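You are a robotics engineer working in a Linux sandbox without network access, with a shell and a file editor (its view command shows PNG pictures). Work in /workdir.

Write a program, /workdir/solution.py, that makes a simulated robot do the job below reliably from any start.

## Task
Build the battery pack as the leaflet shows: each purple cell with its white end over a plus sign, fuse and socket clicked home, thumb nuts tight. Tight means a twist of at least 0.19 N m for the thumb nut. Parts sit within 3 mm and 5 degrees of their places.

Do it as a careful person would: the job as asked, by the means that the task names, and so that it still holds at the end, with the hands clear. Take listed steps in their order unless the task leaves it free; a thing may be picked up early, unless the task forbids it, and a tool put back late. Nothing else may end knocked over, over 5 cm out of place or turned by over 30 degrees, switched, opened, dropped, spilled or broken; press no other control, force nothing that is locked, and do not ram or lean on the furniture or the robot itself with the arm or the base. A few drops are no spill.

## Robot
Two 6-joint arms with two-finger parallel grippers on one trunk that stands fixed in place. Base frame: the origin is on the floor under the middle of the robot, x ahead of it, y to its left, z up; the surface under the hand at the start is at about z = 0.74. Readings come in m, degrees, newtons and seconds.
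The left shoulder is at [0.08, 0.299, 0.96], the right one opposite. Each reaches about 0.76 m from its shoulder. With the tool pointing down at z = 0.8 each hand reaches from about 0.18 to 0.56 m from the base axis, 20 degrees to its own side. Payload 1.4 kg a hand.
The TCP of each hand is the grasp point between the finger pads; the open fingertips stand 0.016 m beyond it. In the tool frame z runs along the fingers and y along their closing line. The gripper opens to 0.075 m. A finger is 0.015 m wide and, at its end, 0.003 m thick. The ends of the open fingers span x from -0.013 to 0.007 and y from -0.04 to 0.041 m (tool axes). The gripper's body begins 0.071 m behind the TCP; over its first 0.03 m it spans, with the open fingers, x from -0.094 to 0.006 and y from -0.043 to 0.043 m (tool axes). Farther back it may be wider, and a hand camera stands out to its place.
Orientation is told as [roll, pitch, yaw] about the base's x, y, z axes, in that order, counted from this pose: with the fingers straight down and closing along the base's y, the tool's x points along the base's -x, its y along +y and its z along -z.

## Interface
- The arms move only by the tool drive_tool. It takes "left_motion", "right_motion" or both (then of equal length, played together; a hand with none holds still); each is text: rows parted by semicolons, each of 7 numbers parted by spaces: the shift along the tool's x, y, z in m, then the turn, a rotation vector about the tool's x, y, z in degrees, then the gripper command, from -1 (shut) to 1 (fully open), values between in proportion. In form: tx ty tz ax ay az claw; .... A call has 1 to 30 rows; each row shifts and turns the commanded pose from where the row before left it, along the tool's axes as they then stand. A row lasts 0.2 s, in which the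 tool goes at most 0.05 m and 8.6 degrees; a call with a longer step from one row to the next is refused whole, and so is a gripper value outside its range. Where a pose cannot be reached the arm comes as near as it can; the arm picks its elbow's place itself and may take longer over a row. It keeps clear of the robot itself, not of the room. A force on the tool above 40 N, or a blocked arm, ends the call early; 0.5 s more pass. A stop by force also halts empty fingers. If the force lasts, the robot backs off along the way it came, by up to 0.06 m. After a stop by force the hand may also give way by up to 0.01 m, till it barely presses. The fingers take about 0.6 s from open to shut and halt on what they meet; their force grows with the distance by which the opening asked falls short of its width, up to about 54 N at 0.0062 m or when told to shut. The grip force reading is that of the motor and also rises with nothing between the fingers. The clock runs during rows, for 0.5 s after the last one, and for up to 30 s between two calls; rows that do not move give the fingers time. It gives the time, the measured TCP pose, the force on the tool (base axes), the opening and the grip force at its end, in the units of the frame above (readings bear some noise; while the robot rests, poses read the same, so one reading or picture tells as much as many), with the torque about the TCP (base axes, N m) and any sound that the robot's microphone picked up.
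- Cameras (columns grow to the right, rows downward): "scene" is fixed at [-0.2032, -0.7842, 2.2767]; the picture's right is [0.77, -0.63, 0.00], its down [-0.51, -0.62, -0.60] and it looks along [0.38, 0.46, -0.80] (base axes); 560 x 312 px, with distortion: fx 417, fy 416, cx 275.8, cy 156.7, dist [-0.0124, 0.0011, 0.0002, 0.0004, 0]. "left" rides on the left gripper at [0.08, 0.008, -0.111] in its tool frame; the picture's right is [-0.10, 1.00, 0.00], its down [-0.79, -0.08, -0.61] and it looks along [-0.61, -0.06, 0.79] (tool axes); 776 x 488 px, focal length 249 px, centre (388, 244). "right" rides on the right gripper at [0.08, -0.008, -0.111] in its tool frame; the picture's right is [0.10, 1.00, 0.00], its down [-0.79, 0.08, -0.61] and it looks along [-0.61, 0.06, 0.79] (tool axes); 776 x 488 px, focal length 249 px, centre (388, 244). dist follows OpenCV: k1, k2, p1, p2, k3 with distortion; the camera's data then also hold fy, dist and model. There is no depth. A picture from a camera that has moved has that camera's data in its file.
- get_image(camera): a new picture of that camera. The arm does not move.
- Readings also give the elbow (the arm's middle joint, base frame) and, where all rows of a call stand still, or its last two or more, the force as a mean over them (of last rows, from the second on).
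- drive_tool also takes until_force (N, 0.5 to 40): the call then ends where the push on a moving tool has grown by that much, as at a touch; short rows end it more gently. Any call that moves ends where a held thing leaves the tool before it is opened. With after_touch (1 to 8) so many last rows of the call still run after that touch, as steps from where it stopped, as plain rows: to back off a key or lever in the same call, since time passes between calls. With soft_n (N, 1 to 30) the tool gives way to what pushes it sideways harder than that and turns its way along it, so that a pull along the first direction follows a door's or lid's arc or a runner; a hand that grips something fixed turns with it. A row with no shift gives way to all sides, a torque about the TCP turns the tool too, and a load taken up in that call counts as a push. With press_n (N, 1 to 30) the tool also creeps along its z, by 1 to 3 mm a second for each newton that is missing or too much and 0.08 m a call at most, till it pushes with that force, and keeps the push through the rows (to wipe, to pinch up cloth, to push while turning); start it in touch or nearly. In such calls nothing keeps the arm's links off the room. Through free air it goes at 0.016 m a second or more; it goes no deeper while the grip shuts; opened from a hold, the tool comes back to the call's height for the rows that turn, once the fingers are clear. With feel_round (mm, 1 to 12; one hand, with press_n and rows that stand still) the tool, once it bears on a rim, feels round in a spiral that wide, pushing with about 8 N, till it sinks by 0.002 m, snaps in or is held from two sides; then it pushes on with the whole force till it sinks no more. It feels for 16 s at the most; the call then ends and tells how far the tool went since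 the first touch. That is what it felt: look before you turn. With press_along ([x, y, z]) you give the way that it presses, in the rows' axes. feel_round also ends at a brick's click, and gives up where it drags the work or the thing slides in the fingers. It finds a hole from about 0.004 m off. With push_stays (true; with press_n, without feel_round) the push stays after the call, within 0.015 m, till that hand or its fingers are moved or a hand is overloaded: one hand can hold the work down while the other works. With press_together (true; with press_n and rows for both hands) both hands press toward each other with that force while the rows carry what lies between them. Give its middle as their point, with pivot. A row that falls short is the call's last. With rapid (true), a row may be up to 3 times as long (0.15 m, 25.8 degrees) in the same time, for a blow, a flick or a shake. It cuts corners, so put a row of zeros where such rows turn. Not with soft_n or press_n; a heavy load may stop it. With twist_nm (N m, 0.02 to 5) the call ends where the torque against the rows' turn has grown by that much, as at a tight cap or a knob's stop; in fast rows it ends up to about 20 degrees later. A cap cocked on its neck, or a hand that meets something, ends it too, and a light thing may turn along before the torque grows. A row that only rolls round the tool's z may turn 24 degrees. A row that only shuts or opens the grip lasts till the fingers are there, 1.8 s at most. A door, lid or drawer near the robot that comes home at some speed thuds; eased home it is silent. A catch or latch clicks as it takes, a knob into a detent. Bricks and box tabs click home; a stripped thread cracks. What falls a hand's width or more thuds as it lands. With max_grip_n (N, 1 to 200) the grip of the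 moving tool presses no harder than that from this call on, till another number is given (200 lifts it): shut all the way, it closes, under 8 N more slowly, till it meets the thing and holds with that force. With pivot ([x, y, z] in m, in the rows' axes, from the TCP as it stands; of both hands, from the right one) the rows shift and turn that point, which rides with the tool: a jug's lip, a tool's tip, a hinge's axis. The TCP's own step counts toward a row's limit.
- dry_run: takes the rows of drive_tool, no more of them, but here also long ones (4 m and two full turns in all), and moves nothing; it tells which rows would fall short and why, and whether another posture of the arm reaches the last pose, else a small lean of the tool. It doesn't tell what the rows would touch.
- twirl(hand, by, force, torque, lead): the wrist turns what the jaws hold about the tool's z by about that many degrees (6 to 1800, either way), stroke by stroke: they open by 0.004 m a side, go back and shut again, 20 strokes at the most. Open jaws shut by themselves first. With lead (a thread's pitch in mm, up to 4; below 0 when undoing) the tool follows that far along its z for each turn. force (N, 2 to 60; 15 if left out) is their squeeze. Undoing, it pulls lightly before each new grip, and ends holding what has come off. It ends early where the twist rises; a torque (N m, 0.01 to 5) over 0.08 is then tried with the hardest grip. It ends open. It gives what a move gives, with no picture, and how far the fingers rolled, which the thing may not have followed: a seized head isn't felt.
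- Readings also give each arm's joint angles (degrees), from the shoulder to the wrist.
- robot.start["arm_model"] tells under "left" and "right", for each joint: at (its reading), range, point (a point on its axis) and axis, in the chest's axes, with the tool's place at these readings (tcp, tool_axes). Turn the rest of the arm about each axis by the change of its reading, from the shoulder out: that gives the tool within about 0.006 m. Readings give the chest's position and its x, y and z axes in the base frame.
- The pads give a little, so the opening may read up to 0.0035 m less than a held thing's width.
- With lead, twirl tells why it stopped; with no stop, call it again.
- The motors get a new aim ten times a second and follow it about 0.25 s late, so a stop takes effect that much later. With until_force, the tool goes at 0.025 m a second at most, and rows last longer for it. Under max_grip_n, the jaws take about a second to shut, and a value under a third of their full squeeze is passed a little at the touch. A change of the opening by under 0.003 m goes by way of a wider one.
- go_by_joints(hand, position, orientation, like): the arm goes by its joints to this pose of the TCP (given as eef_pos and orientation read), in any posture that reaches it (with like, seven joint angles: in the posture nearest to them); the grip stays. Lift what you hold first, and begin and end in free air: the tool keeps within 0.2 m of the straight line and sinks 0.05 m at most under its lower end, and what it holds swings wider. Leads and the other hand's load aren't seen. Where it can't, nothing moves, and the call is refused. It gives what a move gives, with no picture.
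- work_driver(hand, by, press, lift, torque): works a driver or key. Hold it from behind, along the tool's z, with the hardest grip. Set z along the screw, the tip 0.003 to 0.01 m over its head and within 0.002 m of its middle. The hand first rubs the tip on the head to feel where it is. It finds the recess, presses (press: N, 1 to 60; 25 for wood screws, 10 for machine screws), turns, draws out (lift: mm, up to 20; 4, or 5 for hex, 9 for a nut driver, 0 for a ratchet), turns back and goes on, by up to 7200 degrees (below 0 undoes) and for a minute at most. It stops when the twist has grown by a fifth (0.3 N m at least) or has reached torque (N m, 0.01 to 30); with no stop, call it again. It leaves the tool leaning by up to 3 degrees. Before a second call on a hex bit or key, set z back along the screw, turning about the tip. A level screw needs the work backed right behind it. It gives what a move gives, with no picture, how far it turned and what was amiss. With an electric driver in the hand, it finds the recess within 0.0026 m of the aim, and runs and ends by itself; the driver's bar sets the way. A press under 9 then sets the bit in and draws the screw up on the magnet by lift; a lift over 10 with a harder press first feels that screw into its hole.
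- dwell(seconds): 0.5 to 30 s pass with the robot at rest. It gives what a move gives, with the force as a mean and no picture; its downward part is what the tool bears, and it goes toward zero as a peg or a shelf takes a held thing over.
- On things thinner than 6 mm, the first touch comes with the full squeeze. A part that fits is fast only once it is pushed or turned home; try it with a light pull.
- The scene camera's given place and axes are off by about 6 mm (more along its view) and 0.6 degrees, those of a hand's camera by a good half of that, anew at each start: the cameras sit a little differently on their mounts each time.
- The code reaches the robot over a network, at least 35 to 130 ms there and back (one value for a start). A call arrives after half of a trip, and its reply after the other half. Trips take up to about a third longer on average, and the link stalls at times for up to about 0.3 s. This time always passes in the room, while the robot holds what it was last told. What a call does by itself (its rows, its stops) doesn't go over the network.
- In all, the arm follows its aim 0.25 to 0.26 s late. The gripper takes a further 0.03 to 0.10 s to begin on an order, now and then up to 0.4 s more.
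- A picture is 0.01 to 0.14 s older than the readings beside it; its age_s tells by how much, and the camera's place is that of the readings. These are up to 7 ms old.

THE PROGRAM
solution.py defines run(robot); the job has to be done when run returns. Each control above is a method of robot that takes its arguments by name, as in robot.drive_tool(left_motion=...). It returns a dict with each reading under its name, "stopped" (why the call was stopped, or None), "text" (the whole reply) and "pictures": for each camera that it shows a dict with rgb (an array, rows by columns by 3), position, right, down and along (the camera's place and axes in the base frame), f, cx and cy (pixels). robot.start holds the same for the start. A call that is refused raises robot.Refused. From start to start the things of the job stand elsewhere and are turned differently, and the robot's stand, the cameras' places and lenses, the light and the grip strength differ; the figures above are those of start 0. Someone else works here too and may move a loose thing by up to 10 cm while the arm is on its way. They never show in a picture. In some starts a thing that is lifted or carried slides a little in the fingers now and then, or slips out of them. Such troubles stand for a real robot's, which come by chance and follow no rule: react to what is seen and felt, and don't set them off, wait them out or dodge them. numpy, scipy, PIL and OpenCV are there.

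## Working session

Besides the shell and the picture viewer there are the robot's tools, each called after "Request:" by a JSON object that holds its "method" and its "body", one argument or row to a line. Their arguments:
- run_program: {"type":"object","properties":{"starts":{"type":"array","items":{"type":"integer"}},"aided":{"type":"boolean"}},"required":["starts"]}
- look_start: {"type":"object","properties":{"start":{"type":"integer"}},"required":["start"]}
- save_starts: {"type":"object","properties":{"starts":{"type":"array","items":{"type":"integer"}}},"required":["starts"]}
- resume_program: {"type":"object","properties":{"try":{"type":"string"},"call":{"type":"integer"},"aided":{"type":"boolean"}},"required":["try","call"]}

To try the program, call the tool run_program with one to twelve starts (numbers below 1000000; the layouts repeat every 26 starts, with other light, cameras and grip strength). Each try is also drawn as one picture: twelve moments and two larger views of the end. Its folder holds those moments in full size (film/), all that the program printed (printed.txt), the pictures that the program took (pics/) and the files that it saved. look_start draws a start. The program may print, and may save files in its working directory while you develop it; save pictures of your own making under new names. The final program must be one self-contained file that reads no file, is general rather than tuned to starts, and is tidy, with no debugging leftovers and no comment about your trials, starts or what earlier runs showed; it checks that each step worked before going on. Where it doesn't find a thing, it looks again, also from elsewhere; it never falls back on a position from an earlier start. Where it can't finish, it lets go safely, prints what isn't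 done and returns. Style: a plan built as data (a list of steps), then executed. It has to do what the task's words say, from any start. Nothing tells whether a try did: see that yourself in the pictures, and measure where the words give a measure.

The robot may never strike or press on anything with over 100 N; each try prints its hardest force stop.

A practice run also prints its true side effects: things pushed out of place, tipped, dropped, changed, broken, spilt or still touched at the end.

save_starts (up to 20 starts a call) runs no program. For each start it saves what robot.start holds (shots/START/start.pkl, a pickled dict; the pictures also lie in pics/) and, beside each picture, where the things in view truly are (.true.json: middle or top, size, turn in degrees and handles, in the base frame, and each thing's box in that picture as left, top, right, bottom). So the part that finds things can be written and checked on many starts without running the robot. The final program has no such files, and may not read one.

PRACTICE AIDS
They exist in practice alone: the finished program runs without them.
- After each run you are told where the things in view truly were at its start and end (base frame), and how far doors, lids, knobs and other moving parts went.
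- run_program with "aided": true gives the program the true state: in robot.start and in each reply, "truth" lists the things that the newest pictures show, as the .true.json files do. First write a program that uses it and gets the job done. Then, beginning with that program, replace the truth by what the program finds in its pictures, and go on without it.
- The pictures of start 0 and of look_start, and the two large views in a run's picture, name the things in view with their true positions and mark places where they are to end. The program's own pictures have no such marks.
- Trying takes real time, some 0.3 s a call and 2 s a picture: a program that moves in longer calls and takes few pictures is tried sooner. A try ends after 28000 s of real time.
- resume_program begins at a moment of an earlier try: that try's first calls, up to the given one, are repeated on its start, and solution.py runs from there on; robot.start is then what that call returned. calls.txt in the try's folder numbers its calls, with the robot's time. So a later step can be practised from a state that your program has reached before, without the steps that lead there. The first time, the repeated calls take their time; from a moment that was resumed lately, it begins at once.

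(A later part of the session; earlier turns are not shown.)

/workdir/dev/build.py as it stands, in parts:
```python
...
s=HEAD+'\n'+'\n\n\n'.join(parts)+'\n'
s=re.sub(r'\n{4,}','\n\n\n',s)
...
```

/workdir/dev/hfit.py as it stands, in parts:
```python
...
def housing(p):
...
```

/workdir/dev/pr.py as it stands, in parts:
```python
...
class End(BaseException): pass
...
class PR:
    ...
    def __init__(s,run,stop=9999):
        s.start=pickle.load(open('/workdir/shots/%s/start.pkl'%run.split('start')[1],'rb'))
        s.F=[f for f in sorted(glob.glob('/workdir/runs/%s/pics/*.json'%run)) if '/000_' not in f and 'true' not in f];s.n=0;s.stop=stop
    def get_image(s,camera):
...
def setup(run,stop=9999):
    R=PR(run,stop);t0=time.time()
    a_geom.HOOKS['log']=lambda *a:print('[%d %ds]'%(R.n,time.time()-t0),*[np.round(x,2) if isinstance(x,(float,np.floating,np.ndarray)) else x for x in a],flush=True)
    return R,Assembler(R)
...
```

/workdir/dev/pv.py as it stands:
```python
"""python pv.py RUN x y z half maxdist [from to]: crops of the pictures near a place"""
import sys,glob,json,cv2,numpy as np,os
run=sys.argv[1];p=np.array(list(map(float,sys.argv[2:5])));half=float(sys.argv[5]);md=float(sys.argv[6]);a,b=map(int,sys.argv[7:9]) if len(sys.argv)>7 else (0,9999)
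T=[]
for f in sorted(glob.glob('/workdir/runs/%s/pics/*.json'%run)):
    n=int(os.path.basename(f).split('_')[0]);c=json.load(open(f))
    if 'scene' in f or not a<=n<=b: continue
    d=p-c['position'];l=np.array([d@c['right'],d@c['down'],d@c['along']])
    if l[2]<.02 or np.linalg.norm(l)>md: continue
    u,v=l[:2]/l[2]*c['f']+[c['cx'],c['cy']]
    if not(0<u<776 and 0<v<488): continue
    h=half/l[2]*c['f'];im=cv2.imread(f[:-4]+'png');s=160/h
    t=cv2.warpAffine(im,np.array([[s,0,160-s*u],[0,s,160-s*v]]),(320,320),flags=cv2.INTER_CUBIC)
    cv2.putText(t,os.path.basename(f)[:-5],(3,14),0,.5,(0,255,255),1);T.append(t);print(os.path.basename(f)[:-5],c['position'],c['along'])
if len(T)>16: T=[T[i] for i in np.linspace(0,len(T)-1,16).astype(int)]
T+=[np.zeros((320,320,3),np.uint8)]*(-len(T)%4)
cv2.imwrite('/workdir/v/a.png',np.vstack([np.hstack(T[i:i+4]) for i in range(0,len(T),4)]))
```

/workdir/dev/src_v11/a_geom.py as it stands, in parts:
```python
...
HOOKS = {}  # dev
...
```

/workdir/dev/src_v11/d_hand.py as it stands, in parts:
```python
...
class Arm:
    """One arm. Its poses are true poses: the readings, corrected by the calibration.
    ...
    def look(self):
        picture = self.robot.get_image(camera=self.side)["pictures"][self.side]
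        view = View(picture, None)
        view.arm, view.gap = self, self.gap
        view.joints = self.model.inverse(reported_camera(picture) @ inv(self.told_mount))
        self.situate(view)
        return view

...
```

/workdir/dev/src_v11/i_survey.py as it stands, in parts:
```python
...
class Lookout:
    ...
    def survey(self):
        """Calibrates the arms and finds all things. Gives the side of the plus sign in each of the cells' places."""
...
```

```bash
cd /workdir/dev; cat ../runs/045_start56/calls.txt | sed -n 45,121p | tr '\n' ';'; echo; sed -n 1,330p src/k_handle.py | grep -v "# dev$"
```

```text
45 63.8 s drive_tool;46 63.9 s get_image;47 66.5 s drive_tool;48 66.6 s get_image;49 68.5 s drive_tool;50 68.6 s get_image;51 79.0 s drive_tool;52 79.1 s get_image;53 81.3 s drive_tool;54 81.4 s get_image;55 83.8 s drive_tool;56 83.8 s get_image;57 86.8 s drive_tool;58 86.9 s get_image;59 89.6 s drive_tool;60 89.6 s get_image;61 91.8 s drive_tool;62 91.9 s get_image;63 95.4 s drive_tool;64 95.5 s get_image;65 102.0 s drive_tool;66 102.1 s get_image;67 105.3 s drive_tool;68 105.3 s get_image;69 110.4 s drive_tool;70 142.4 s drive_tool;71 142.4 s get_image;72 144.3 s drive_tool;73 144.3 s get_image;74 148.0 s drive_tool;75 148.1 s get_image;76 150.1 s drive_tool;77 150.1 s get_image;78 154.1 s drive_tool;79 154.2 s get_image;80 156.2 s drive_tool;81 156.2 s get_image;82 158.2 s drive_tool;83 158.3 s get_image;84 160.5 s drive_tool;85 160.6 s get_image;86 163.2 s drive_tool;87 163.3 s get_image;88 165.5 s drive_tool;89 165.5 s get_image;90 167.5 s drive_tool;91 167.6 s get_image;92 169.6 s drive_tool;93 169.7 s get_image;94 178.2 s drive_tool;95 178.3 s get_image;96 180.9 s drive_tool;97 181.0 s get_image;98 184.8 s drive_tool;99 184.9 s get_image;100 189.6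 s drive_tool;101 191.4 s drive_tool;102 191.4 s get_image;103 193.1 s drive_tool;104 194.9 s drive_tool;105 196.7 s drive_tool;106 197.6 s drive_tool;107 199.8 s drive_tool;108 203.7 s drive_tool;109 205.5 s drive_tool;110 205.5 s get_image;111 207.7 s drive_tool;112 208.8 s drive_tool;113 211.1 s drive_tool;114 211.9 s go_by_joints;115 214.4 s drive_tool;116 216.2 s drive_tool;117 216.2 s get_image;118 218.8 s drive_tool;119 220.1 s drive_tool;120 222.3 s drive_tool;

# ---------------------------------------------------------------- taking and leaving things

# Where a thing is in the tool's frame, when it is looked at from near by or from high up.
CLOSE_SPOTS = ((60, 0, 10), (50, 0, 50), (30, 0, 100), (0, 0, 170))
HIGH_SPOTS = ((40, 0, 140), (20, 0, 200), (-20, 0, 280))
FAINT_SCORE, FAIR_SCORE = 0.4, 0.5
# The share of its contrast that the housing keeps when it is seen through the lid.
VEIL = 0.3
RUN_UP = 16.0
DRAG = 40.0
GUARD_N = 22.0
PINCH_N = 14.0
HARD_PUSH_N = 35.0
DEPTH_DOUBT = 4.0
PECKS = 22
PITCH = 1.0
STROKE_GAP, STROKE_STEP = 44.0, 5
TURNING_N = 26.0
# The reading at which a nut counts as tight: 0.19 N m, the joints' friction, and a margin.
TIGHT_NM = 0.36


class Load:
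    """A thing in a hand.

    grasp: the tool's pose in the thing's frame. held_up: the tool's height when the thing last stuck on top of a seat.
    aside: how far off the aim has to be, by what the thing has met."""

    def __init__(self, arm, thing, grasp, width):
        self.arm, self.thing, self.grasp, self.taken, self.width = arm, thing, grasp, grasp, width
        self.held_up, self.aside, self.clicks = None, np.zeros(3), arm.clicks
        self.known = stiffness(np.array([2, 2, 1.3]), 1, arm.tool[:3, :3].T) + stiffness(np.array([50, 0.4, 50]), 50)

    @property
    def pose(self):
        return self.arm.tool @ inv(self.grasp)

    @property
    def corners(self):
        """The corners of the thing's bounding box, in the tool's frame."""
        return apply(inv(self.grasp), grid(*self.thing.kind.body.bounds.T))

    @property
    def points(self):
        skin = apply(inv(self.grasp), self.thing.kind.skin[:, :3])
        return np.vstack([np.c_[skin, np.zeros(len(skin))], hand_points(self.width)])

    @property
    def grasps(self):
        return Grasps(self.grasp[None], np.array([self.width]), np.zeros(1))

    @property
    def clicked(self):
        return self.arm.clicks > self.clicks

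    @property
    def held(self):
        return max(self.width - 6, 0.8) < self.arm.gap < self.width + 1.8

    def check(self):
        if not self.held:
            raise Trouble("the %s is not in the fingers" % self.thing.kind.name)

    def measure(self, view, others):
        """Updates the grasp from a picture. The thing can slide and turn only between the pads.

        One picture tells little of depth and of that turn, so it needs a much better fit to be believed in these."""
        tool, shape = view.camera @ inv(self.arm.mount), self.thing.kind.shape
        tip, axes = shift(z=TIP - 4), np.kron(np.eye(2), tool[:3, :3])

        def about_tip(information, at):
            return moved_to(axes @ information @ axes.T, (tool @ tip)[:3, 3], at[:3, 3])

        def attempt(degrees, doubt, slide):
            at = tool @ tip @ turn(Y, degrees) @ inv(tip) @ inv(self.grasp)
            pads = stiffness(np.array([4, 0.4, 4]), np.array([0.7, doubt, 0.7]))
            fit = Fit([view], shape, at, about_tip(pads, at), others, (6, 3.5, 2, 1.5), 400, slide, shaded=True)
            fit.score, change = quality(fit), difference(inv(tool) @ fit.pose, inv(self.grasp))
            fit.merit = fit.score - 0.1 * (doubt > 2) - 0.2 * abs(change[4]) - 0.005 * np.linalg.norm(change[:3])
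            return fit

        fits = [attempt(0, 1, 0), attempt(0, 1, 9), attempt(0, 8, 0)]
        if max(fit.score for fit in fits) < 0.75 * self.arm.sharpness:
            fits += [attempt(degrees, 8, 12) for degrees in (-12, 12, -28, 28)]
        best = max(fits, key=lambda fit: fit.merit)
        if best.score > 0.35:
            known = self.known if best in fits[:2] else stiffness(np.array([3, 0.4, 3]), np.array([0.7, 25, 0.7]))
            at, sight = tool @ inv(self.taken), np.r_[unit(best.pose[:3, 3] - view.camera[:3, 3]), 0, 0, 0]
            seen = np.linalg.inv(np.linalg.inv(best.information + stiffness(30, 30)) + DEPTH_DOUBT ** 2 * np.outer(sight, sight))
            self.grasp = inv(nudged(at, np.linalg.solve(seen + about_tip(known, at), seen @ difference(best.pose, at)))) @ tool
            self.taken = self.taken if best in fits[:2] else self.grasp
        return best


class Searcher(Lookout):
    """Looks closely at things, and for those that aren't where they were."""

    def __init__(self, robot):
        super().__init__(robot)
        self.load, self.placed, self.searches = None, {}, 0

    def sight_housing(self, arm):
        """A picture, placed by what it shows of the housing. Notes the arm's error as it now stands.

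        Through the lid, the parts that are in the housing show better than the housing itself."""
        def fit_from(offset, shape, others, doubt, reaches):
            guess = shift(*offset) @ arm.error @ self.housing.pose
            prior = moved_to(stiffness(*doubt), arm.tool[:3, 3], guess[:3, 3])
            return Fit([view], shape, guess, prior, others + held, reaches, 700 if shape is HOUSING else 900)

        view, thing = arm.look(), self.load and self.load.thing
        held, fits = [(thing.kind.shape, self.load.pose)] if thing else [], []
        if thing and thing.kind is LID:
            view.contrast = VEIL
            inside = [solid.moved(inv(self.housing.pose) @ part.pose) for part in self.placed for solid in part.kind.shape.solids]
            fits.append(fit_from((0, 0), Shape(HOUSING.solids + inside), [], (2.5, 0.5), (5, 3, 2, 1.5)))
        else:
            others = [(shape, arm.error @ at) for shape, at in self.scene.around(self.housing.place, 180, [self.housing, thing])]
            for offset in ((0, 0), (4, 0), (-4, 0), (0, 5), (0, -5)):
                fits.append(fit_from(offset, HOUSING, others, (3, 0.6), (7, 4, 2.5, 1.5)))
                if fits[-1].share > 0.6 * arm.sharpness:
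                    break
        fit = max(fits, key=lambda fit: fit.share)
        if fit.support > 60 and fit.share > 0.4 * arm.sharpness:
            arm.error = fit.pose @ inv(self.housing.pose)
        view.camera, view.contrast = inv(arm.error) @ view.camera, 1.0
        return view

    def views_of(self, place, count, spots):
        """Pictures of a place from different sides, by the arm that is best placed."""
        offers = []
        for arm in self.arms:
            joints, cameras = self.scene.viewpoints(arm, place, spots)
            if len(joints):
                ways = cameras[:, :3, 3] - place
                costs = np.log(np.linalg.norm(ways, axis=1)) + 2.5 * np.maximum(0.72 - unit(ways)[:, 2], 0)
                offers.append((np.sort(costs)[:25].mean() - 0.02 * np.log(len(costs)) - 0.05 * (arm is self.working),
                               arm, joints, unit(ways), costs))
        if not offers:
            return []
        _, arm, joints, ways, costs = min(offers, key=lambda offer: offer[0])
        views = []
        for _ in range(2 * count):
            i = (costs + np.abs(joints - arm.joints).max(1) / 500).argmin()
            costs = costs + 0.8 * np.exp(-np.sum((ways - ways[i]) ** 2, 1) / 0.35)
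            with contextlib.suppress(Blocked):
                self.go(arm, joints[i])
                arm.error = np.eye(4)
                views.append(self.sight_housing(arm) if self.over_housing(place) else arm.look())
            if len(views) == count:
                break
        return views

    def over_housing(self, place):
        return self.housing.distance([[*place[:2], JIG_LIFT]])[0] < 0

    def match(self, thing, views, area, hints=()):
        """Takes for the thing's pose the one that fits the views best: a hint, or one anywhere in the area.

        If none fits and there is no hint, takes the one that would account for most of what is left over."""
        def options():
            yield from (Thing(thing.kind, at) for at in hints)
            level = guesses(scene, Overhead(views, *area), thing.kind, 1)
            yield from level[:2]
            leads.extend(itertools.islice(hunt(scene, views, thing.kind, *area), 5))
            yield from leads + level[2:]

        scene, leads = copy.copy(self.scene), []
        scene.things = [other for other in scene.things if other is not thing]
        fits = [other for other in rate(scene, views, options(), 1, 10) if not clash(other, scene.things)] if views else []
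        best = max(fits, key=lambda other: other.score, default=Thing(thing.kind, thing.pose))
        if best.score > FAINT_SCORE:
            thing.pose = best.pose
        elif leads and not hints:
            thing.pose = leads[0].pose
        thing.score = best.score
        return best.score

    def close_views(self, thing):
        return self.views_of(thing.place, 3, np.add(CLOSE_SPOTS, np.multiply((-35, 0, 50), thing.kind.size.max() > 100)))

    def look_closely(self, thing, views=None):
        """Looks at a thing's place from near by. Gives how well the thing is seen there."""
        reach = 35 + thing.kind.size.max() / 2
        return self.match(thing, views or self.close_views(thing), (thing.place - reach, thing.place + reach), [thing.pose])

    def search(self, thing):
        """Looks for a thing round its last place, then over the whole bench; each time also closely, where it seems to be."""
        if thing in self.scene.things:
            self.match(thing, self.views_of(thing.place * [1, 1, 0], 5, HIGH_SPOTS), (thing.place - 220, thing.place + 220))
            if self.look_closely(thing) > FAIR_SCORE:
                return
            self.scene.things.remove(thing)
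        self.searches += 1
        views = [view for arm in sorted(self.arms, key=lambda arm: arm is not self.working) for view in self.sweep(
            arm, NEAR_ROWS + FAR_ROWS, 70 * np.sin(2 * self.searches))]
        enough = FAINT_SCORE if self.match(thing, views, self.area) > FAINT_SCORE else FAIR_SCORE
        self.scene.things.append(thing)
        if self.look_closely(thing) < enough:
            self.scene.things.remove(thing)
            raise Missing("the %s is not to be found" % thing.kind.name)

    def make_sure(self, thing):
        """Finds out just how a thing lies, wherever it is."""
        before, score = thing.pose, thing.score > FAINT_SCORE and self.look_closely(thing)
        if score < (FAINT_SCORE if max(spread(before, thing.pose, thing.kind.body.corners)) < 7 else FAIR_SCORE):
            self.search(thing)
        thing.sure = True


class Handler(Searcher):
    """Takes things, leaves them, presses and screws them."""

    def hover(self, arm, tool, opening=None):
        """Comes down to a tool pose from wherever the arm is: with its load, or with its fingers that wide."""
        above = self.scene.raised(arm, arm.model.clip(arm.joints_for(tool)), tool[2, 3] + RUN_UP)
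        if self.load:
            self.go(arm, above, 0, self.load.points, [self.load.thing])
        else:
            self.go(arm, above, opening)
        arm.error = np.eye(4)
        if not arm.glide(tool):
            raise Trouble("the hand met something: %s" % arm.stopped)
        arm.learn_lag(0.8)

    @staticmethod
    def settle(arm, tool, points, within, up=Z, most_lag=MOST_LAG):
        """Comes to a tool pose exactly. The joints stick, so each try comes down anew and mends the last one's miss."""
        for _ in range(2):
            if not (arm.glide(shift(*RUN_UP * up) @ tool, 12) and arm.glide(tool, until_force=GUARD_N)):
                raise Trouble("the hand met something: %s" % arm.stopped)
            arm.learn_lag(0.7, most_lag)
            sideways, height = spread(arm.tool, tool, points)
            if sideways < within and height < 2.5 * within:
                break

    @staticmethod
    def back_off(arm, height=HOVER):
        arm.glide(shift(*height * away(arm.meant)) @ arm.meant)

    # ------------------------------------------------------------ taking

    def take(self, move):
        arm, thing, kind = move.arm, move.thing, move.thing.kind
        tool = thing.pose @ move.turned @ move.grasp
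        thing.tried.append(tool)
        tips = grid((-5, 5), (-move.opening / 2, move.opening / 2), TIP)
        self.hover(arm, shift(*HOVER * away(tool)) @ tool, move.opening)
        view, thing.sure = arm.look(), False
        fit = locate(self.scene, thing, [view], 4, 4, False, 1.0, 0.4)
        change = difference(fit.pose, thing.pose)
        faint = fit.score < FAINT_SCORE and fit.share < 0.55 * arm.sharpness * 0.7 ** min(thing.failures, 2)
        if faint or np.linalg.norm(change[:3]) > 10:
            thing.score = fit.score
            raise Trouble("the %s is not where it was" % kind.name)
        if kind is SOCKET and np.linalg.norm(change[3:]) > 1:
            thing.pose = fit.pose
            raise Trouble("the socket lies another way round")
        tool = same_way_round(kind, fit.pose, thing.pose) @ move.turned @ move.grasp
        self.settle(arm, shift(*14 * away(tool)) @ tool, tips, 0.25 * (move.opening - move.width) / 2, away(tool),
                    MOST_LAG * (2 if thing.failures > 1 else 1))
        arm.glide(tool, until_force=GUARD_N)
        if arm.tool[2, 3] - tool[2, 3] > 4 + max(min(thing.failures, 4), move.lift / 2):
            self.back_off(arm)
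            raise Trouble("the fingers don't get round the %s" % kind.name)
        miss = (inv(tool) @ arm.tool)[:3, 3]
        if move.askew and kind in PLATES:
            arm.grip(0, max_grip_n=PINCH_N)
            arm.glide(shift(z=14) @ tool, 5, until_force=GUARD_N)
        arm.grip(0, max_grip_n=200)
        if not move.askew and arm.gap > move.width + 0.8:
            arm.grip(move.opening)
            arm.glide(shift(z=2.5) @ arm.meant)
            miss = (inv(tool) @ arm.tool)[:3, 3] / 2
            arm.grip(0)
        self.load = Load(arm, thing, shift(*move.grasp[:3, [0, 2]] @ miss[[0, 2]]) @ move.grasp, move.width)
        if not (move.askew or self.load.held):
            self.let_go(move.opening)
            raise Trouble("the fingers did not get hold of the %s" % kind.name)
        self.back_off(arm)
        self.load.check()

    # ------------------------------------------------------------ leaving

    def choose_release(self, station, costs=0.0):
        """The best of a station's poses to let the load go in, counting further costs; and how far to open there."""
        station.costs[0, :, 0] += costs
        station.check_best(0, 0)
        if station.least[0, 0] == np.inf:
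            raise Trouble("the %s can't be set down as it is held" % self.load.thing.kind.name)
        p = station.costs[0, :, 0].argmin()
        return station.poses[p], station.checked[p, 0]

    def let_go(self, opening, aside=None):
        """Opens the fingers, moves them aside if told to, and lifts them."""
        load, self.load = self.load, None
        load.thing.pose = inv(load.arm.error) @ load.pose
        load.arm.grip(opening)
        if aside is not None:
            load.arm.glide(shift(*aside) @ load.arm.meant, 3, until_force=GUARD_N)
        self.back_off(load.arm)

    def touch_down(self):
        """Lowers the load, if it is still held, till it meets what is under it."""
        load, arm = self.load, self.load.arm
        if arm.gap > 0.8:
            arm.glide(shift(z=-apply(arm.tool, load.points[:, :3])[:, 2].min()) @ arm.tool, 6, until_force=8)

    def put_away(self, planned=None):
        """Leaves the load at a spare place: the planned one if it can; at the worst where it was."""
        def choose():
            station = Station(self.scene, [arm], load.grasps, poses, costs, LEAVING_MARGINS, [load.thing], leeway=0.7)
            return self.choose_release(station)[0]
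```

```bash
cd /workdir/dev; sed -i "s#sorted(glob.glob('/workdir/runs/%s/pics/\*.json'%run))#sorted(glob.glob('/workdir/runs/%s/pics/*.json'%run),key=lambda f:int(f.split('/')[-1].split('_')[0]))#" pr.py pv.py; (timeout 75 python pr.py 045_start75 42 > /tmp/p75.txt 2>&1 &); sed -n 330,400p src/k_handle.py | grep -v "# dev$"; python pv.py 045_start56 0.474 -0.03 0.756 0.14 0.35 120 999; cp ../v/a.png ../v/s56.png;  ls ../runs/045_start56/pics | tail -12; python pv.py 045_start75 0.568 -0.009 0.759 0.06 0.26 330 1000 | cut -c1-11 | tr '\n' ' '
```

```text
        load, arm, kind = self.load, self.load.arm, self.load.thing.kind
        poses, costs = spare_places(self.scene, load.thing, load.pose, (load.pose if planned is None else planned)[:3, 3])
        was_easy = lies_level(load.thing) and not self.over_housing(load.thing.place)
        poses = np.r_[poses, load.thing.pose @ kind.twins]
        costs = np.r_[costs, np.full(len(kind.twins), 8 if was_easy else 25)]
        if planned is not None:
            poses, costs = np.r_[poses, [planned]], np.r_[costs, -6 - 12 * self.over_housing(planned[:3, 3])]
        at = choose()
        for _ in range(2):
            self.hover(arm, shift(z=HOVER) @ at @ load.grasp)
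            load.check()
            view = arm.look()
            fit = load.measure(view, self.scene.behind(load.thing, at[:3, 3], 100))
            if max(spread(load.pose, shift(z=HOVER) @ at, kind.body.corners)) < 10:
                break
            at = choose()
        arm.glide(shift(z=-0.5) @ at @ load.grasp, 6, until_force=GUARD_N)
        self.let_go(min(load.width + 9, FULL_GAP))
        load.thing.pose = squared_up(kind, at)
        load.thing.sure = lies_level(load.thing)

    def measure_load(self, seat):
        """Looks at the load and the housing together. Gives the load's pose in the scene."""
        load, arm = self.load, self.load.arm
        load.check()
        view = self.sight_housing(arm)
        fit = load.measure(view, self.scene.behind(load.thing, seat.place, 60 + seat.kind.size.max() / 2))
        return inv(arm.error) @ load.pose

    def choose_way(self, seat, release):
        """The way in that suits the hand best, and has failed least."""
        load, costs = self.load, []
        for way in seat.ways:
            tools = seat.stops(release, way)[:-1] @ load.grasp
            room = self.scene.clearance(tools, hand_points(load.width), [load.thing]).min()
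            costs.append(effort(self.scene, load.arm, tools).max() / 2 + 2 * max(1 - room, 0))
        costs[-1] = min(costs[-1], 10)
        return seat.ways[np.argmin(np.add(costs, [seat.handicap(way) for way in seat.ways]))]

    def line_up(self, seat):
        """Brings the load to the start of a way in. Gives the way, the pose to let go in, and how far to open there."""
        def target():
            roomy = Target(self.scene, [arm], load.grasps, seat, [load.thing], 0.7)
            return roomy if best_grasp(roomy)[0] < np.inf else Target(self.scene, [arm], load.grasps, seat, [load.thing], 2.5)

        load, arm = self.load, self.load.arm
        release, opening = self.choose_release(target())
        way = self.choose_way(seat, release)
        within = 2.4 if len(way) > 2 else 1.0 + seat.kind.size.max() / 300
        self.hover(arm, seat.stops(release, way)[0] @ load.grasp)
        for attempt in range(4):
            now = self.measure_load(seat)
            apart = np.linalg.norm(difference(seat.options()[0], release) * [1, 1, 0, 30, 30, 30], axis=1)
            release, opening = self.choose_release(target(), np.minimum(apart, 1) + apart / 10)
            first = seat.stops(release, way)[0]
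            miss = spread(now, first, seat.kind.body.corners)
            if miss[0] < within * (1 + attempt / 3) and miss[1] < 4 or attempt == 3 and max(miss) < 8:
                return way, release, opening
            if miss[0] > 15:
                self.hover(arm, first @ load.grasp)
            else:
                self.settle(arm, arm.error @ first @ load.grasp, load.corners, within)
        raise Trouble("the %s can't be lined up" % seat.name)

    def wiggle(self, reach, degrees, depth=4.0):
131_left [0.5974, 0.0916, 0.8478] [-0.0112, -0.9947, -0.1021]
139_left [0.4412, 0.1587, 0.8365] [0.1302, -0.9867, -0.0975]
114_left.json
114_left.png
116_left.json
116_left.png
118_left.json
118_left.png
122_left.json
122_left.png
131_left.json
131_left.png
139_left.json
139_left.png
331_right [ 334_right [ 354_left [0 361_left [0 364_left [0 405_right [ 413_right [ 416_right [ 431_right [ 438_right [ 441_right [ 460_left [0 467_left [0 470_left [0 497_right [ 515_right [ 533_right [ 539_right [ 564_right [ 577_right [ 580_right [ 587_right [ 590_right [ 592_right [ 595_right [ 597_right [ 610_right [ 617_right [ 620_right [ 622_right [ 624_right [ 627_right [ 631_right [ 633_right [ 634_right [ 636_right [ 638_right [ 640_right [ 651_right [ 659_right [ 663_right [ 665_right [ 667_right [ 669_right [ 686_right [ 694_right [ 697_right [ 702_right [ 704_right [ 871_right [ 878_left [0 880_left [0 882_left [0 886_left [0 888_left [0 895_right [ 897_right [ 899_right [ 951_left [0 953_left [0 955_left [0 956_left [0 957_left [0 990_right [ 
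```

View /workdir/v/a.png

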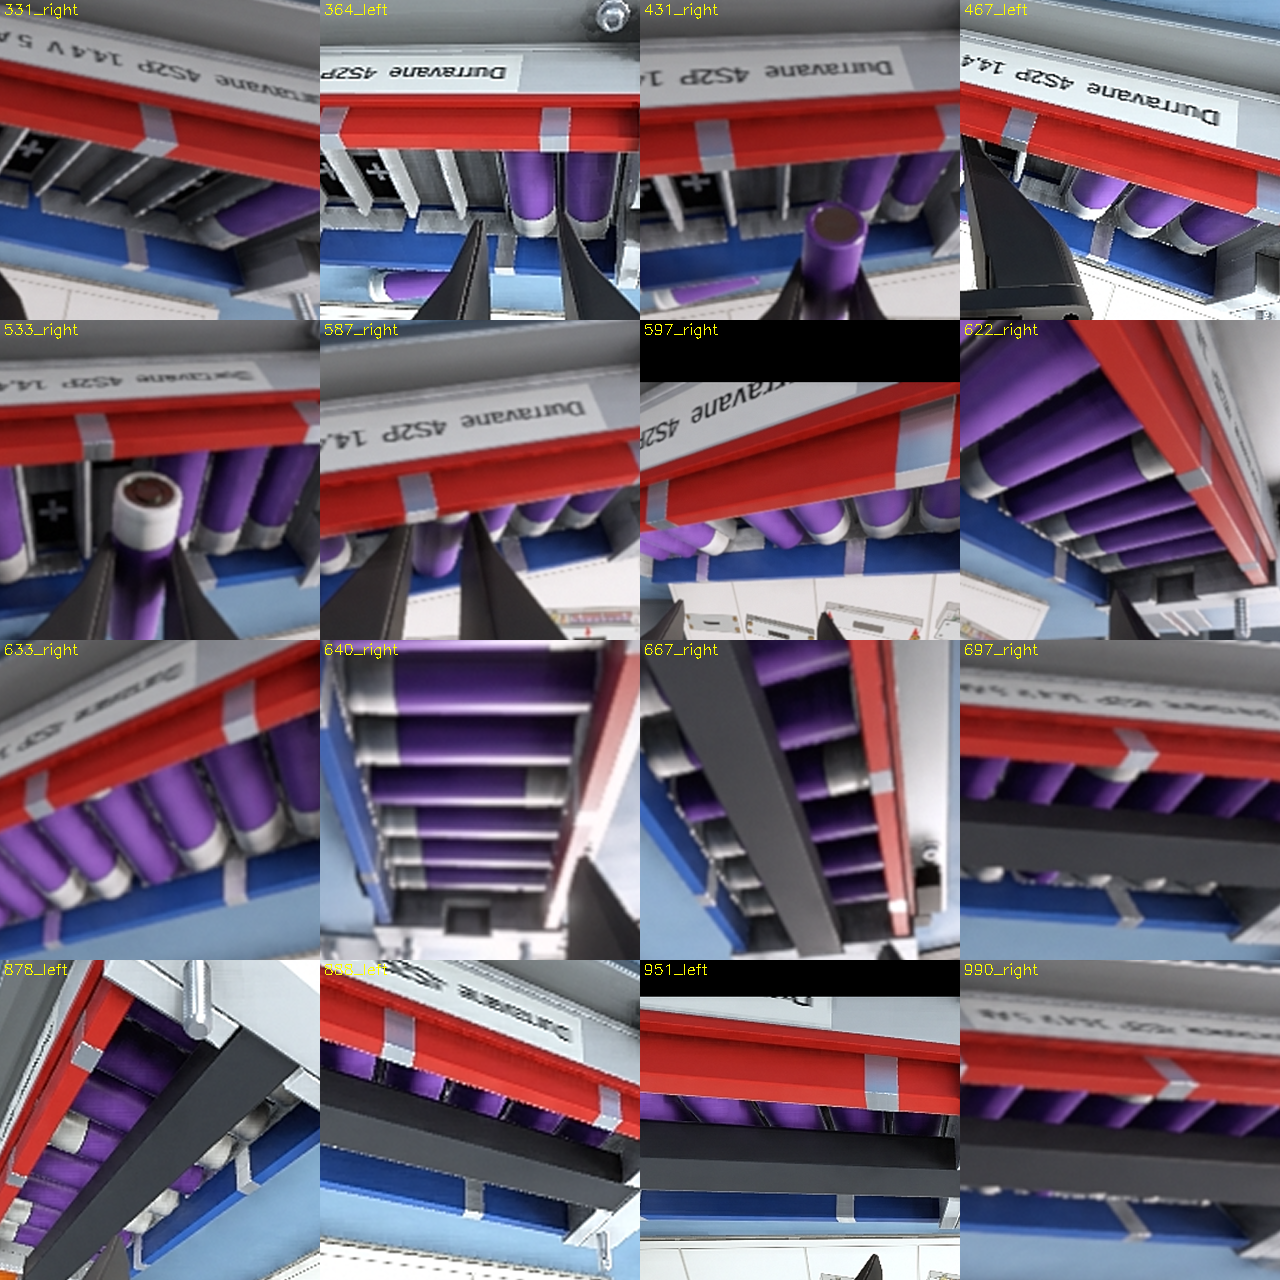

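View /workdir/runs/045_start56/pics/139_left.png

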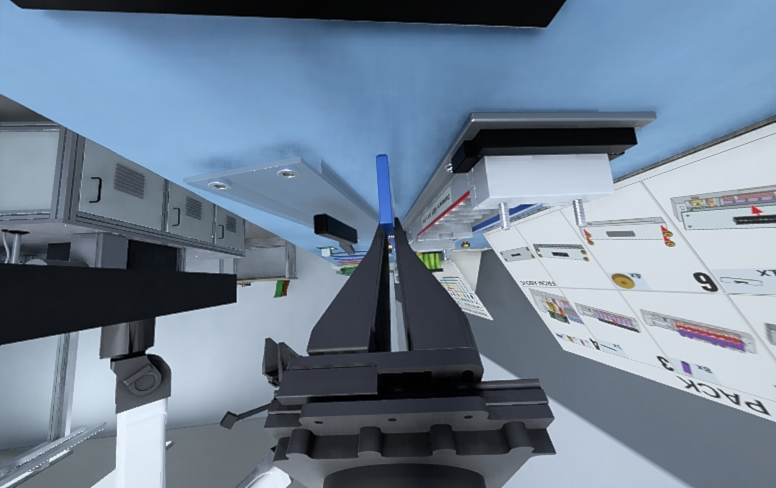

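```bash
sleep 50; cut -c1-700 /tmp/p75.txt
```

```text
[24 14s] calibrate [9, 10]
[42 20s] H [570.4 -80.1   2. ] 0.18 [(18, 1.38, 0.7), (19, 1.53, 0.6)]
[42 42s]     marks 0.41 [0, -1, -20, -24] 5
[42 45s]     marks 0.52 [0, -6, -13, -6] 5
[42 48s] found 24 hou0.00 mat0.74 tra0.56 bar0.86 lid0.70 nut0.77 cel0.76 cel0.76 cel0.75 nut0.74 cel0.74 cel0.71 cel0.71 nut0.70 nut0.70 cel0.65 fus0.64 boa0.64 cel0.61 red0.60 blu0.56 soc0.52 rac0.00 rac0.00
[42 48s] marks [[0.6800000071525574, 0.9100000262260437, 0.6800000071525574, 0.5199999809265137, 0.8799999952316284, 0.8999999761581421, 0.28999999165534973, 0.6700000166893005], [0.5199999809265137, 0.75, 0.6100000143051147, 0.6499999761581421, 0.7200000286102295, 0.6100000143051147, 0.6000000238418579, 0.6899999976158142]]
[('housing', [570.0, -80.0, 2.0], 0.0, False), ('mat', [507.0, -402.0, 2.0], 0.74, False), ('tray', [440.0, 216.0, -0.0], 0.56, False), ('bar', [359.0, -384.0, 6.0], 0.86, True), ('lid', [441.0, -104.0, 18.0], 0.7, False), ('nut', [509.0, -484.0, 14.0], 0.77, True), ('cell', [474.0, 246.0, 11.0], 0.76, True), ('cell', [385.0, 266.0, 11.0], 0.76, True), ('cell', [417.0, 144.0, 12.0], 0.75, True), ('nut', [465.0, -478.0, 13.0], 0.74, False), ('cell', [463.0, 287.0, 11.0], 0.74, False), ('cell', [396.0, 226.0, 12.0], 0.71, False), ('cell', [484.0, 206.0, 12.0], 0.71, False), ('nut', [477.0, -322.0, 13.0], 0.7, False), ('nut', [492.0, -407.0, 12.0], 0.7, False), ('cell', [388.0, 180.0, 12.0], 0.
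[42 52s]   behind cell [687.2 -62.2   7.8] 7.89 7.89
['blue plate', 'red plate', 'cell 1']
```

Request:
{"method": "save_starts", "body": {
  "starts": [57,58,59,60,61,62,63,64,65,66,30,37,43,49,55]
}}

```text
shots/57: start.pkl, pics/000_scene.true.json, pics/000_right.true.json, pics/000_left.true.json
shots/58: start.pkl, pics/000_scene.true.json, pics/000_right.true.json, pics/000_left.true.json
shots/59: start.pkl, pics/000_scene.true.json, pics/000_right.true.json, pics/000_left.true.json
shots/60: start.pkl, pics/000_scene.true.json, pics/000_right.true.json, pics/000_left.true.json
shots/61: start.pkl, pics/000_scene.true.json, pics/000_right.true.json, pics/000_left.true.json
shots/62: start.pkl, pics/000_scene.true.json, pics/000_right.true.json, pics/000_left.true.json
shots/63: start.pkl, pics/000_scene.true.json, pics/000_right.true.json, pics/000_left.true.json
shots/64: start.pkl, pics/000_scene.true.json, pics/000_right.true.json, pics/000_left.true.json
shots/65: start.pkl, pics/000_scene.true.json, pics/000_right.true.json, pics/000_left.true.json
shots/66: start.pkl, pics/000_scene.true.json, pics/000_right.true.json, pics/000_left.true.json
shots/30: start.pkl, pics/000_scene.true.json, pics/000_right.true.json, pics/000_left.true.json
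shots/37: start.pkl, pics/000_scene.true.json, pics/000_right.true.json, pics/000_left.true.json
shots/43: start.pkl, pics/000_scene.true.json, pics/000_right.true.json, pics/000_left.true.json
shots/49: start.pkl, pics/000_scene.true.json, pics/000_right.true.json, pics/000_left.true.json
shots/55: start.pkl, pics/000_scene.true.json, pics/000_right.true.json, pics/000_left.true.json
```

```bash
cd /workdir/dev; cat > cams.py <<'E'
from pr import *
run=sys.argv[1]
R,w=setup(run)
seen=[];look=Arm.look
def look2(arm):
    v=look(arm);seen.append((R.F[R.n-1],v));return v
Arm.look=look2
def hook(*a):
    if a[0]=='H':
        views=sys._getframe(1)
        while 'calibration' not in views.f_locals: views=views.f_back
        V=views.f_locals['views']
        pickle.dump((w.housing.pose,[(f,v.camera,v.gap,v.arm.mount,v.balance) for f,v in seen if v in V]),open('/tmp/cams_%s.pkl'%run,'wb'));print(run,len(V),a[1:],flush=True);raise End()
a_geom.HOOKS['log']=hook
try: w.survey()
except End: pass
E
mkdir -p /tmp/frozen; cp -r src *.py /tmp/frozen/; cat wrap.py | head -20
(for r in 045_start75 045_start56 045_start{57..66} 042_start{30,37,43,49,55}; do echo $r; done | OMP_NUM_THREADS=1 OPENBLAS_NUM_THREADS=1 xargs -P2 -n1 python cams.py > /tmp/cams.txt 2>&1 &)
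sed -n 165,214p src/a_geom.py; grep -n "^class View" -A75 src/c_vision.py | cut -d- -f2-; grep -n "^HOUSING\b\|def housing" -A32 src/e_parts.py | cut -d- -f2- | head -70; grep -n "def away" -A8 src/*.py; grep -n "^HOVER\|^BERTH\|^TALLEST\|^JIG_LIFT\|^CELL_YS" src/*.py; grep -n "def visible\|def hidden\|def unhidden\|def in_sight" -A22 src/c_vision.py
```

```text
"""dev wrapper: recording, checkpoints, overlays"""
import os;os.environ.setdefault('OMP_NUM_THREADS','1');os.environ.setdefault('OPENBLAS_NUM_THREADS','1')
import sys; sys.path[:0]=['/workdir/dev/src','/workdir/dev']
import pickle,time,glob,json,io
import numpy as np,cv2
cv2.setNumThreads(1)
import a_geom,e_parts,c_vision
from a_geom import *
from rec import Recorder,folder
np.set_printoptions(suppress=True,precision=1,linewidth=200,legacy='1.25')
KINDS={k.name:k for k in vars(e_parts).values() if isinstance(k,e_parts.Kind)}
class P(pickle.Pickler):
    def persistent_id(s,o):
        if isinstance(o,e_parts.Kind): return o.name
        if type(o).__name__ in('Recorder','Replay'): return 'robot'
        if isinstance(o,c_vision.View): return 'none'
class U(pickle.Unpickler):
    def persistent_load(s,i): return s.robot if i=='robot' else None if i=='none' else KINDS[i]
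def load_state(path,robot=None):
    u=U(open(path,'rb'));u.robot=robot;w=u.load()
        self.paints = np.array([s.paint for s in solids])
        self.corners = np.vstack([s.corners for s in solids])
        self.bounds = np.array([self.corners.min(0), self.corners.max(0)])
        self.points = np.vstack([s.points for s in solids])
        self.tangents = np.vstack([s.tangents for s in solids])
        rods = [s for s in solids if len(s.spine)]
        self.spine = np.vstack([np.zeros((0, 7))] + [
            np.c_[s.spine, np.tile([*s.axis, s.radius], (len(s.spine), 1))] for s in rods])
        self.groups = []
        for count in sorted({len(s.planes) for s in solids}):
            index = np.array([i for i, s in enumerate(solids) if len(s.planes) == count])
            planes = np.array([solids[i].planes for i in index], np.float32).transpose(1, 0, 2)
            self.groups.append((index, np.ascontiguousarray(planes)))

    def outline(self, eye):
        """Edge points and tangents, with the contours of the rods as seen from the eye."""
        middle, axis, radius = self.spine[:, :3], self.spine[:, 3:6], self.spine[:, 6:]
        out = eye - middle
        out -= axis * (out * axis).sum(1, keepdims=True)
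        lean = np.minimum(radius / (np.linalg.norm(out, axis=1, keepdims=True) + 1e-9), 1)
        out = unit(out)
        side = np.cross(axis, out) * np.sqrt(1 - lean ** 2)
        contours = [middle + radius * (lean * out + s * side) for s in (1, -1)]
        return np.vstack([self.points] + contours), np.vstack([self.tangents, axis, axis])

    def may_meet(self, eye, rays):
        """Which rays from the eye pass through the shape's bounding box."""
        cross = (self.bounds - eye)[:, None] / np.where(rays == 0, 1e-9, rays)
        return np.maximum(cross.min(0).max(1), 0) <= cross.max(0).min(1) + 1e-6

    def cast(self, eye, rays):
        """For each ray from the eye: the multiple of it to the first hit, the solid, the normal."""
        rays = rays.astype(np.float32)
        each = np.arange(len(rays))
        reach, solid, normal = np.full(len(rays), np.inf), np.zeros(len(rays), int), np.zeros_like(rays)
        for index, planes in self.groups:
            room = (planes[..., 3] - planes[..., :3] @ eye.astype(np.float32))[..., None]
            rate = (planes[..., :3].reshape(-1, 3) @ rays.T).reshape(*planes.shape[:2], -1)
            rate[rate == 0] = 1e-9
            cross = room / rate
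            entries = np.where(rate < 0, cross, np.float32(0))
            enter = entries.max(0)
            leave = np.where(rate > 0, cross, np.float32(np.inf)).min(0)
            enter[(enter > leave) | (enter <= 0)] = np.inf
            first = enter.argmin(0)
            hit = each[enter[first, each] < reach]
            reach[hit], solid[hit] = enter[first[hit], hit], index[first[hit]]
            normal[hit] = planes[entries[:, first[hit], hit].argmax(0), first[hit], :3]
        return reach, solid, normal

38:class View:
    """A picture, with the camera's pose and the shapes of the hand that hide part of it."""

    def __init__(self, picture, camera):
        self.rgb = cv2.GaussianBlur(np.ascontiguousarray(picture["rgb"]), (0, 0), 0.6)
        self.focal = picture["f"]
        self.centre = np.array([picture["cx"], picture["cy"]]) - 0.5
        self.camera = camera
        self.riders, self.sighting, self.balance, self.contrast = [], None, np.ones(3, np.float32), 1.0

    def pixels(self, local):
        return local[..., :2] / np.maximum(local[..., 2:], 1e-6) * self.focal + self.centre

    def project(self, points):
        return self.pixels(apply(inv(self.camera), points))

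    def rays(self, pixels):
        flat = (np.asarray(pixels) - self.centre) / self.focal
        return np.concatenate([flat, np.ones_like(flat[..., :1])], -1)

    def on_level(self, pixels, height):
        """Where the pixels' rays meet the level plane at that height."""
        rays = self.rays(pixels) @ self.camera[:3, :3].T
        return self.camera[:3, 3] + rays * (height - self.camera[2, 3]) / np.minimum(rays[..., 2:], -1e-6)

    def inside(self, pixels, margin=3):
        return ((pixels > margin) & (pixels < np.array(self.rgb.shape[1::-1]) - 1 - margin)).all(-1)

    def sample(self, pixels):
        if not pixels.size:
            return np.zeros((*pixels.shape[:-1], 3))
        pixels = pixels.astype(np.float32)
        return cv2.remap(self.rgb, pixels[..., 0], pixels[..., 1], cv2.INTER_LINEAR,
                         borderMode=cv2.BORDER_REPLICATE).astype(np.float32)

    def tints(self):
        """The kind of colour at each pixel."""
        hue, saturation, value = cv2.split(cv2.cvtColor(self.rgb * self.balance / 185, cv2.COLOR_RGB2HSV))
        bluish = (hue > 192) & (hue < 232)
        vivid = (saturation > 0.42) & (value > 0.22)
        rules = {RED: vivid & ((hue < 11) | (hue > 335)),
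                 ORANGE: vivid & (hue < 31),
                 YELLOW: vivid & (hue < 64),
                 GREEN: (saturation > 0.25) & (value > 0.2) & (hue > 108) & (hue < 175),
                 PURPLE: (saturation > 0.25) & (value > 0.22) & (hue > 245) & (hue < 310),
                 BLUE: vivid & (hue > 200) & (hue < 245) & (saturation > 0.63),
                 BLACK: value < 0.2,
                 BENCH: bluish & (saturation > 0.27) & (value > 0.5),
                 DARK: (value < 0.55) & (saturation < 0.36),
                 PALE: bluish & (saturation > 0.15),
                 GREY: saturation < 0.2}
        tints = np.select(list(rules.values()), list(rules), OTHER).astype(np.uint8)
        rows, columns = tints.shape
        coarse = np.mgrid[2:rows:4, 2:columns:4][::-1].transpose(1, 2, 0)
        hand = (self.trace([], self.rays(coarse.reshape(-1, 2)))[1] >= 0).reshape(coarse.shape[:2])
        hand = cv2.dilate(hand.astype(np.uint8), np.ones((3, 3), np.uint8))
        tints[cv2.resize(hand, (columns, rows), interpolation=cv2.INTER_NEAREST) > 0] = UNSEEN
        return tints

    def tints_at(self, points):
        local = apply(inv(self.camera), points)
        pixels = self.pixels(local)
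        seen = (local[..., 2] > 20) & self.inside(pixels, 0)
        column, row = np.moveaxis(np.rint(pixels * seen[..., None]).astype(int), -1, 0)
        return np.where(seen, self.tints[row, column], UNSEEN)

    def marking(self, shape, at, others):
        """How much of a body's picture shows the marks that it should, less those that should show but don't."""
        corners = self.project(apply(at, shape.corners))
        pixels = grid(*np.linspace(corners.min(0), corners.max(0), 36).T)
        pixels = pixels[self.inside(pixels)]
        _, which, paint, _ = self.trace([(shape, at), *others], self.rays(pixels))
        own = paint_numbers(shape)[0]
        plain, marks = (which == 0) & (paint == own), (which == 0) & (paint != own)
        if not (plain.any() and marks.any()):
13:def housing_shape():
    solids = [box((-58.4, 58.4), (-176.2, 176.2), (0, 3), "base", 6),
              box((-40, 40), (-131, 130.9), (3, FLOOR), "floor", 0),
              box((-42.9, 42.9), (139.1, 157.2), (3, 41.4), "plastic", 3),
              box((-42.9, 42.9), (-157.2, -131), (3, 41.4), "plastic", 3),
              box((-42.9, 42.9), (130.9, 139.1), (3, 26.5), "plastic"),
              box((-40, 40), (-54.7, -50), (FLOOR, 26.5), "plastic"),
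              box((-40, 40), (-58.3, -54.7), (FLOOR, 34.8), "plastic"),
              box((0, 4.9), (-124.8, -64.6), (FLOOR, 19.5), "plastic"),
              box((-36.4, -8), (-80, -74.7), (FLOOR, 20.3), "ink", 2),
              box((-36.4, -8), (-74.5, -69.2), (FLOOR, 20.3), "ink", 2),
              box((-40, -19.6), (-91.4, -89.2), (FLOOR, 23.8), "plastic", 2),
              box((-40, -19.6), (-118.3, -116.1), (FLOOR, 23.8), "plastic", 2),
              box((-21.8, -19.6), (-118.3, -89.2), (FLOOR, 23.8), "plastic", 2)]
    for s, paint in ((1, "blue"), (-1, "red")):
        solids += [box((s * 40.9, s * 42.9), (-131, 130.9), (3, 29.7), "plastic", 5),
                   box((s * 39.8, s * 41), (-131, 130.9), (3, 28.2), "plastic", 0),
                   box((s * 40.9, s * 43), (-50, 130.9), (26.9, 29.8), paint, 5),
                   box((s * 39.7, s * 39.8), (-50, 130.9), (20.6, 28), paint, 5),
                   box((s * 10.8, s * 42.9), (130.9, 139.1), (26.5, 41.5), "plastic", 3),
                   box((s * 10.8, s * 40), (-54.7, -50), (26.5, 34.7), "plastic", 3),
                   box((-50, 50), (s * 158, s * 169.5), (3, 15.1), "ink")]
        solids += [box((s * 43.5, s * 55), (t * 133.7, t * 158), (3, 15.1), "ink") for t in (1, -1)]
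    solids += [rod(2, stud, 2.95, (41.4, 59), "steel", 2) for stud in STUDS]
    for y in (-68.3, -120.6):
        solids += [rod(2, (31, y), 4.8, (FLOOR, 19.5), "plastic", 2), rod(2, (31, y), 1.8, (19.5, 27), "plastic", 0)]
    solids += [box((-32.4, 32.4), (y - 1.2, y + 1.2), (FLOOR, 17.4), "plastic", 5)
               for y in np.r_[CELL_YS + 11.11, CELL_YS[-1] - 11.11]]
    for y, s in zip(CELL_YS, PLUS_SIDES):
        solids += [box((s * 4.2, s * 31), (y - 7.9, y + 7.9), (FLOOR, FLOOR + 0.1), "ink", 3),
                   box((s * 8.4, s * 18.9), (y - 1.2, y + 1.2), (FLOOR, FLOOR + 0.15), "white", 2.5),
                   box((s * 12.4, s * 14.8), (y - 5.3, y + 5.3), (FLOOR, FLOOR + 0.2), "white", 2.5)]
    return Shape(solids)
-
48:HOUSING = housing_shape()
MARKS = np.array([(s * x, y) for y, s in zip(CELL_YS, PLUS_SIDES) for x in (22, 27)])
HOUSING_PATTERN = (
    (1, (GREY, PALE), 41, grid((-36, -12, 12, 36), (-150, -137, 143, 152))),
    (1, (BLACK, DARK), 14, np.vstack([grid(np.arange(-45, 46, 15), (-164, 164)), grid(-50, (-150, -140, 140, 150))])),
    (1.5, (BLACK, DARK), 8, MARKS),
    (1, (GREY, PALE), 8, MARKS * (-1, 1)),
    (0.7, (RED,), 30, grid(-42, np.arange(-46, 128, 8))),
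    (-1, (BENCH,), 20, grid((-30, 0, 25), np.arange(-150, 151, 30))),
    (0.7, (BENCH,), 0, grid(-72, np.arange(-150, 151, 20))))


# ---------------------------------------------------------------- the parts
# Each has its origin in its middle, and its axes as they are when it sits in the housing.

UPRIGHT = np.eye(4)
HALF_TURNS = (UPRIGHT, turn(Z, 180))
# Where fingers can take a thing: their closing axis, the width held, and how far the tips pass one of the points.
Hold = collections.namedtuple("Hold", "axis width depth points cost", defaults=[0.0])


class Kind:
    """A kind of thing.

    rests: the ways it can lie on the bench that look different; like_rests: the others. twins: the turns that leave it
    the same. likenesses: the turns that leave it looking much the same. unseen: solids that pictures don't show well."""

    def __init__(self, name, solids, rests=(UPRIGHT,), like_rests=(), twins=(UPRIGHT,), likenesses=(UPRIGHT,),
                 holds=(), unseen=(), spin=None):
        self.name, self.shape, self.body = name, Shape(solids), Shape(solids + list(unseen))
        self.all_rests = np.array([shift(z=-apply(rest, self.body.corners)[:, 2].min()) @ rest for rest in rests + like_rests])
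        self.rests = self.all_rests[:len(rests)]
        self.twins, self.likenesses, self.holds, self.spin = np.array(twins), likenesses, [Hold(*h) for h in holds], spin
src/j_plan.py:79:def away(tool):
src/j_plan.py-80-    """The way up, per mm of height, that keeps each finger in its own plane and leads away from the stand."""
src/j_plan.py-81-    body = apply(tool, HAND_HULL)
src/j_plan.py-82-    nearest = body[body[:, 2] < STAND_TOP, 0].min(initial=tool[0, 3] - 20)
src/j_plan.py-83-    way = Z + X * np.clip((STAND_X + 30 - nearest) / 40, 0, 0.9)
src/j_plan.py-84-    way -= tool[:3, 1] * (way @ tool[:3, 1])
src/j_plan.py-85-    return way / max(way[2], 0.8 * np.linalg.norm(way))
src/j_plan.py-86-
src/j_plan.py-87-
src/e_parts.py:6:JIG_LIFT = 2.0
src/e_parts.py:8:CELL_YS = 118.2 - 22.22 * np.arange(8)
src/g_scene.py:9:TALLEST_PART = 42.0
src/g_scene.py:10:BERTH = 12.0
```

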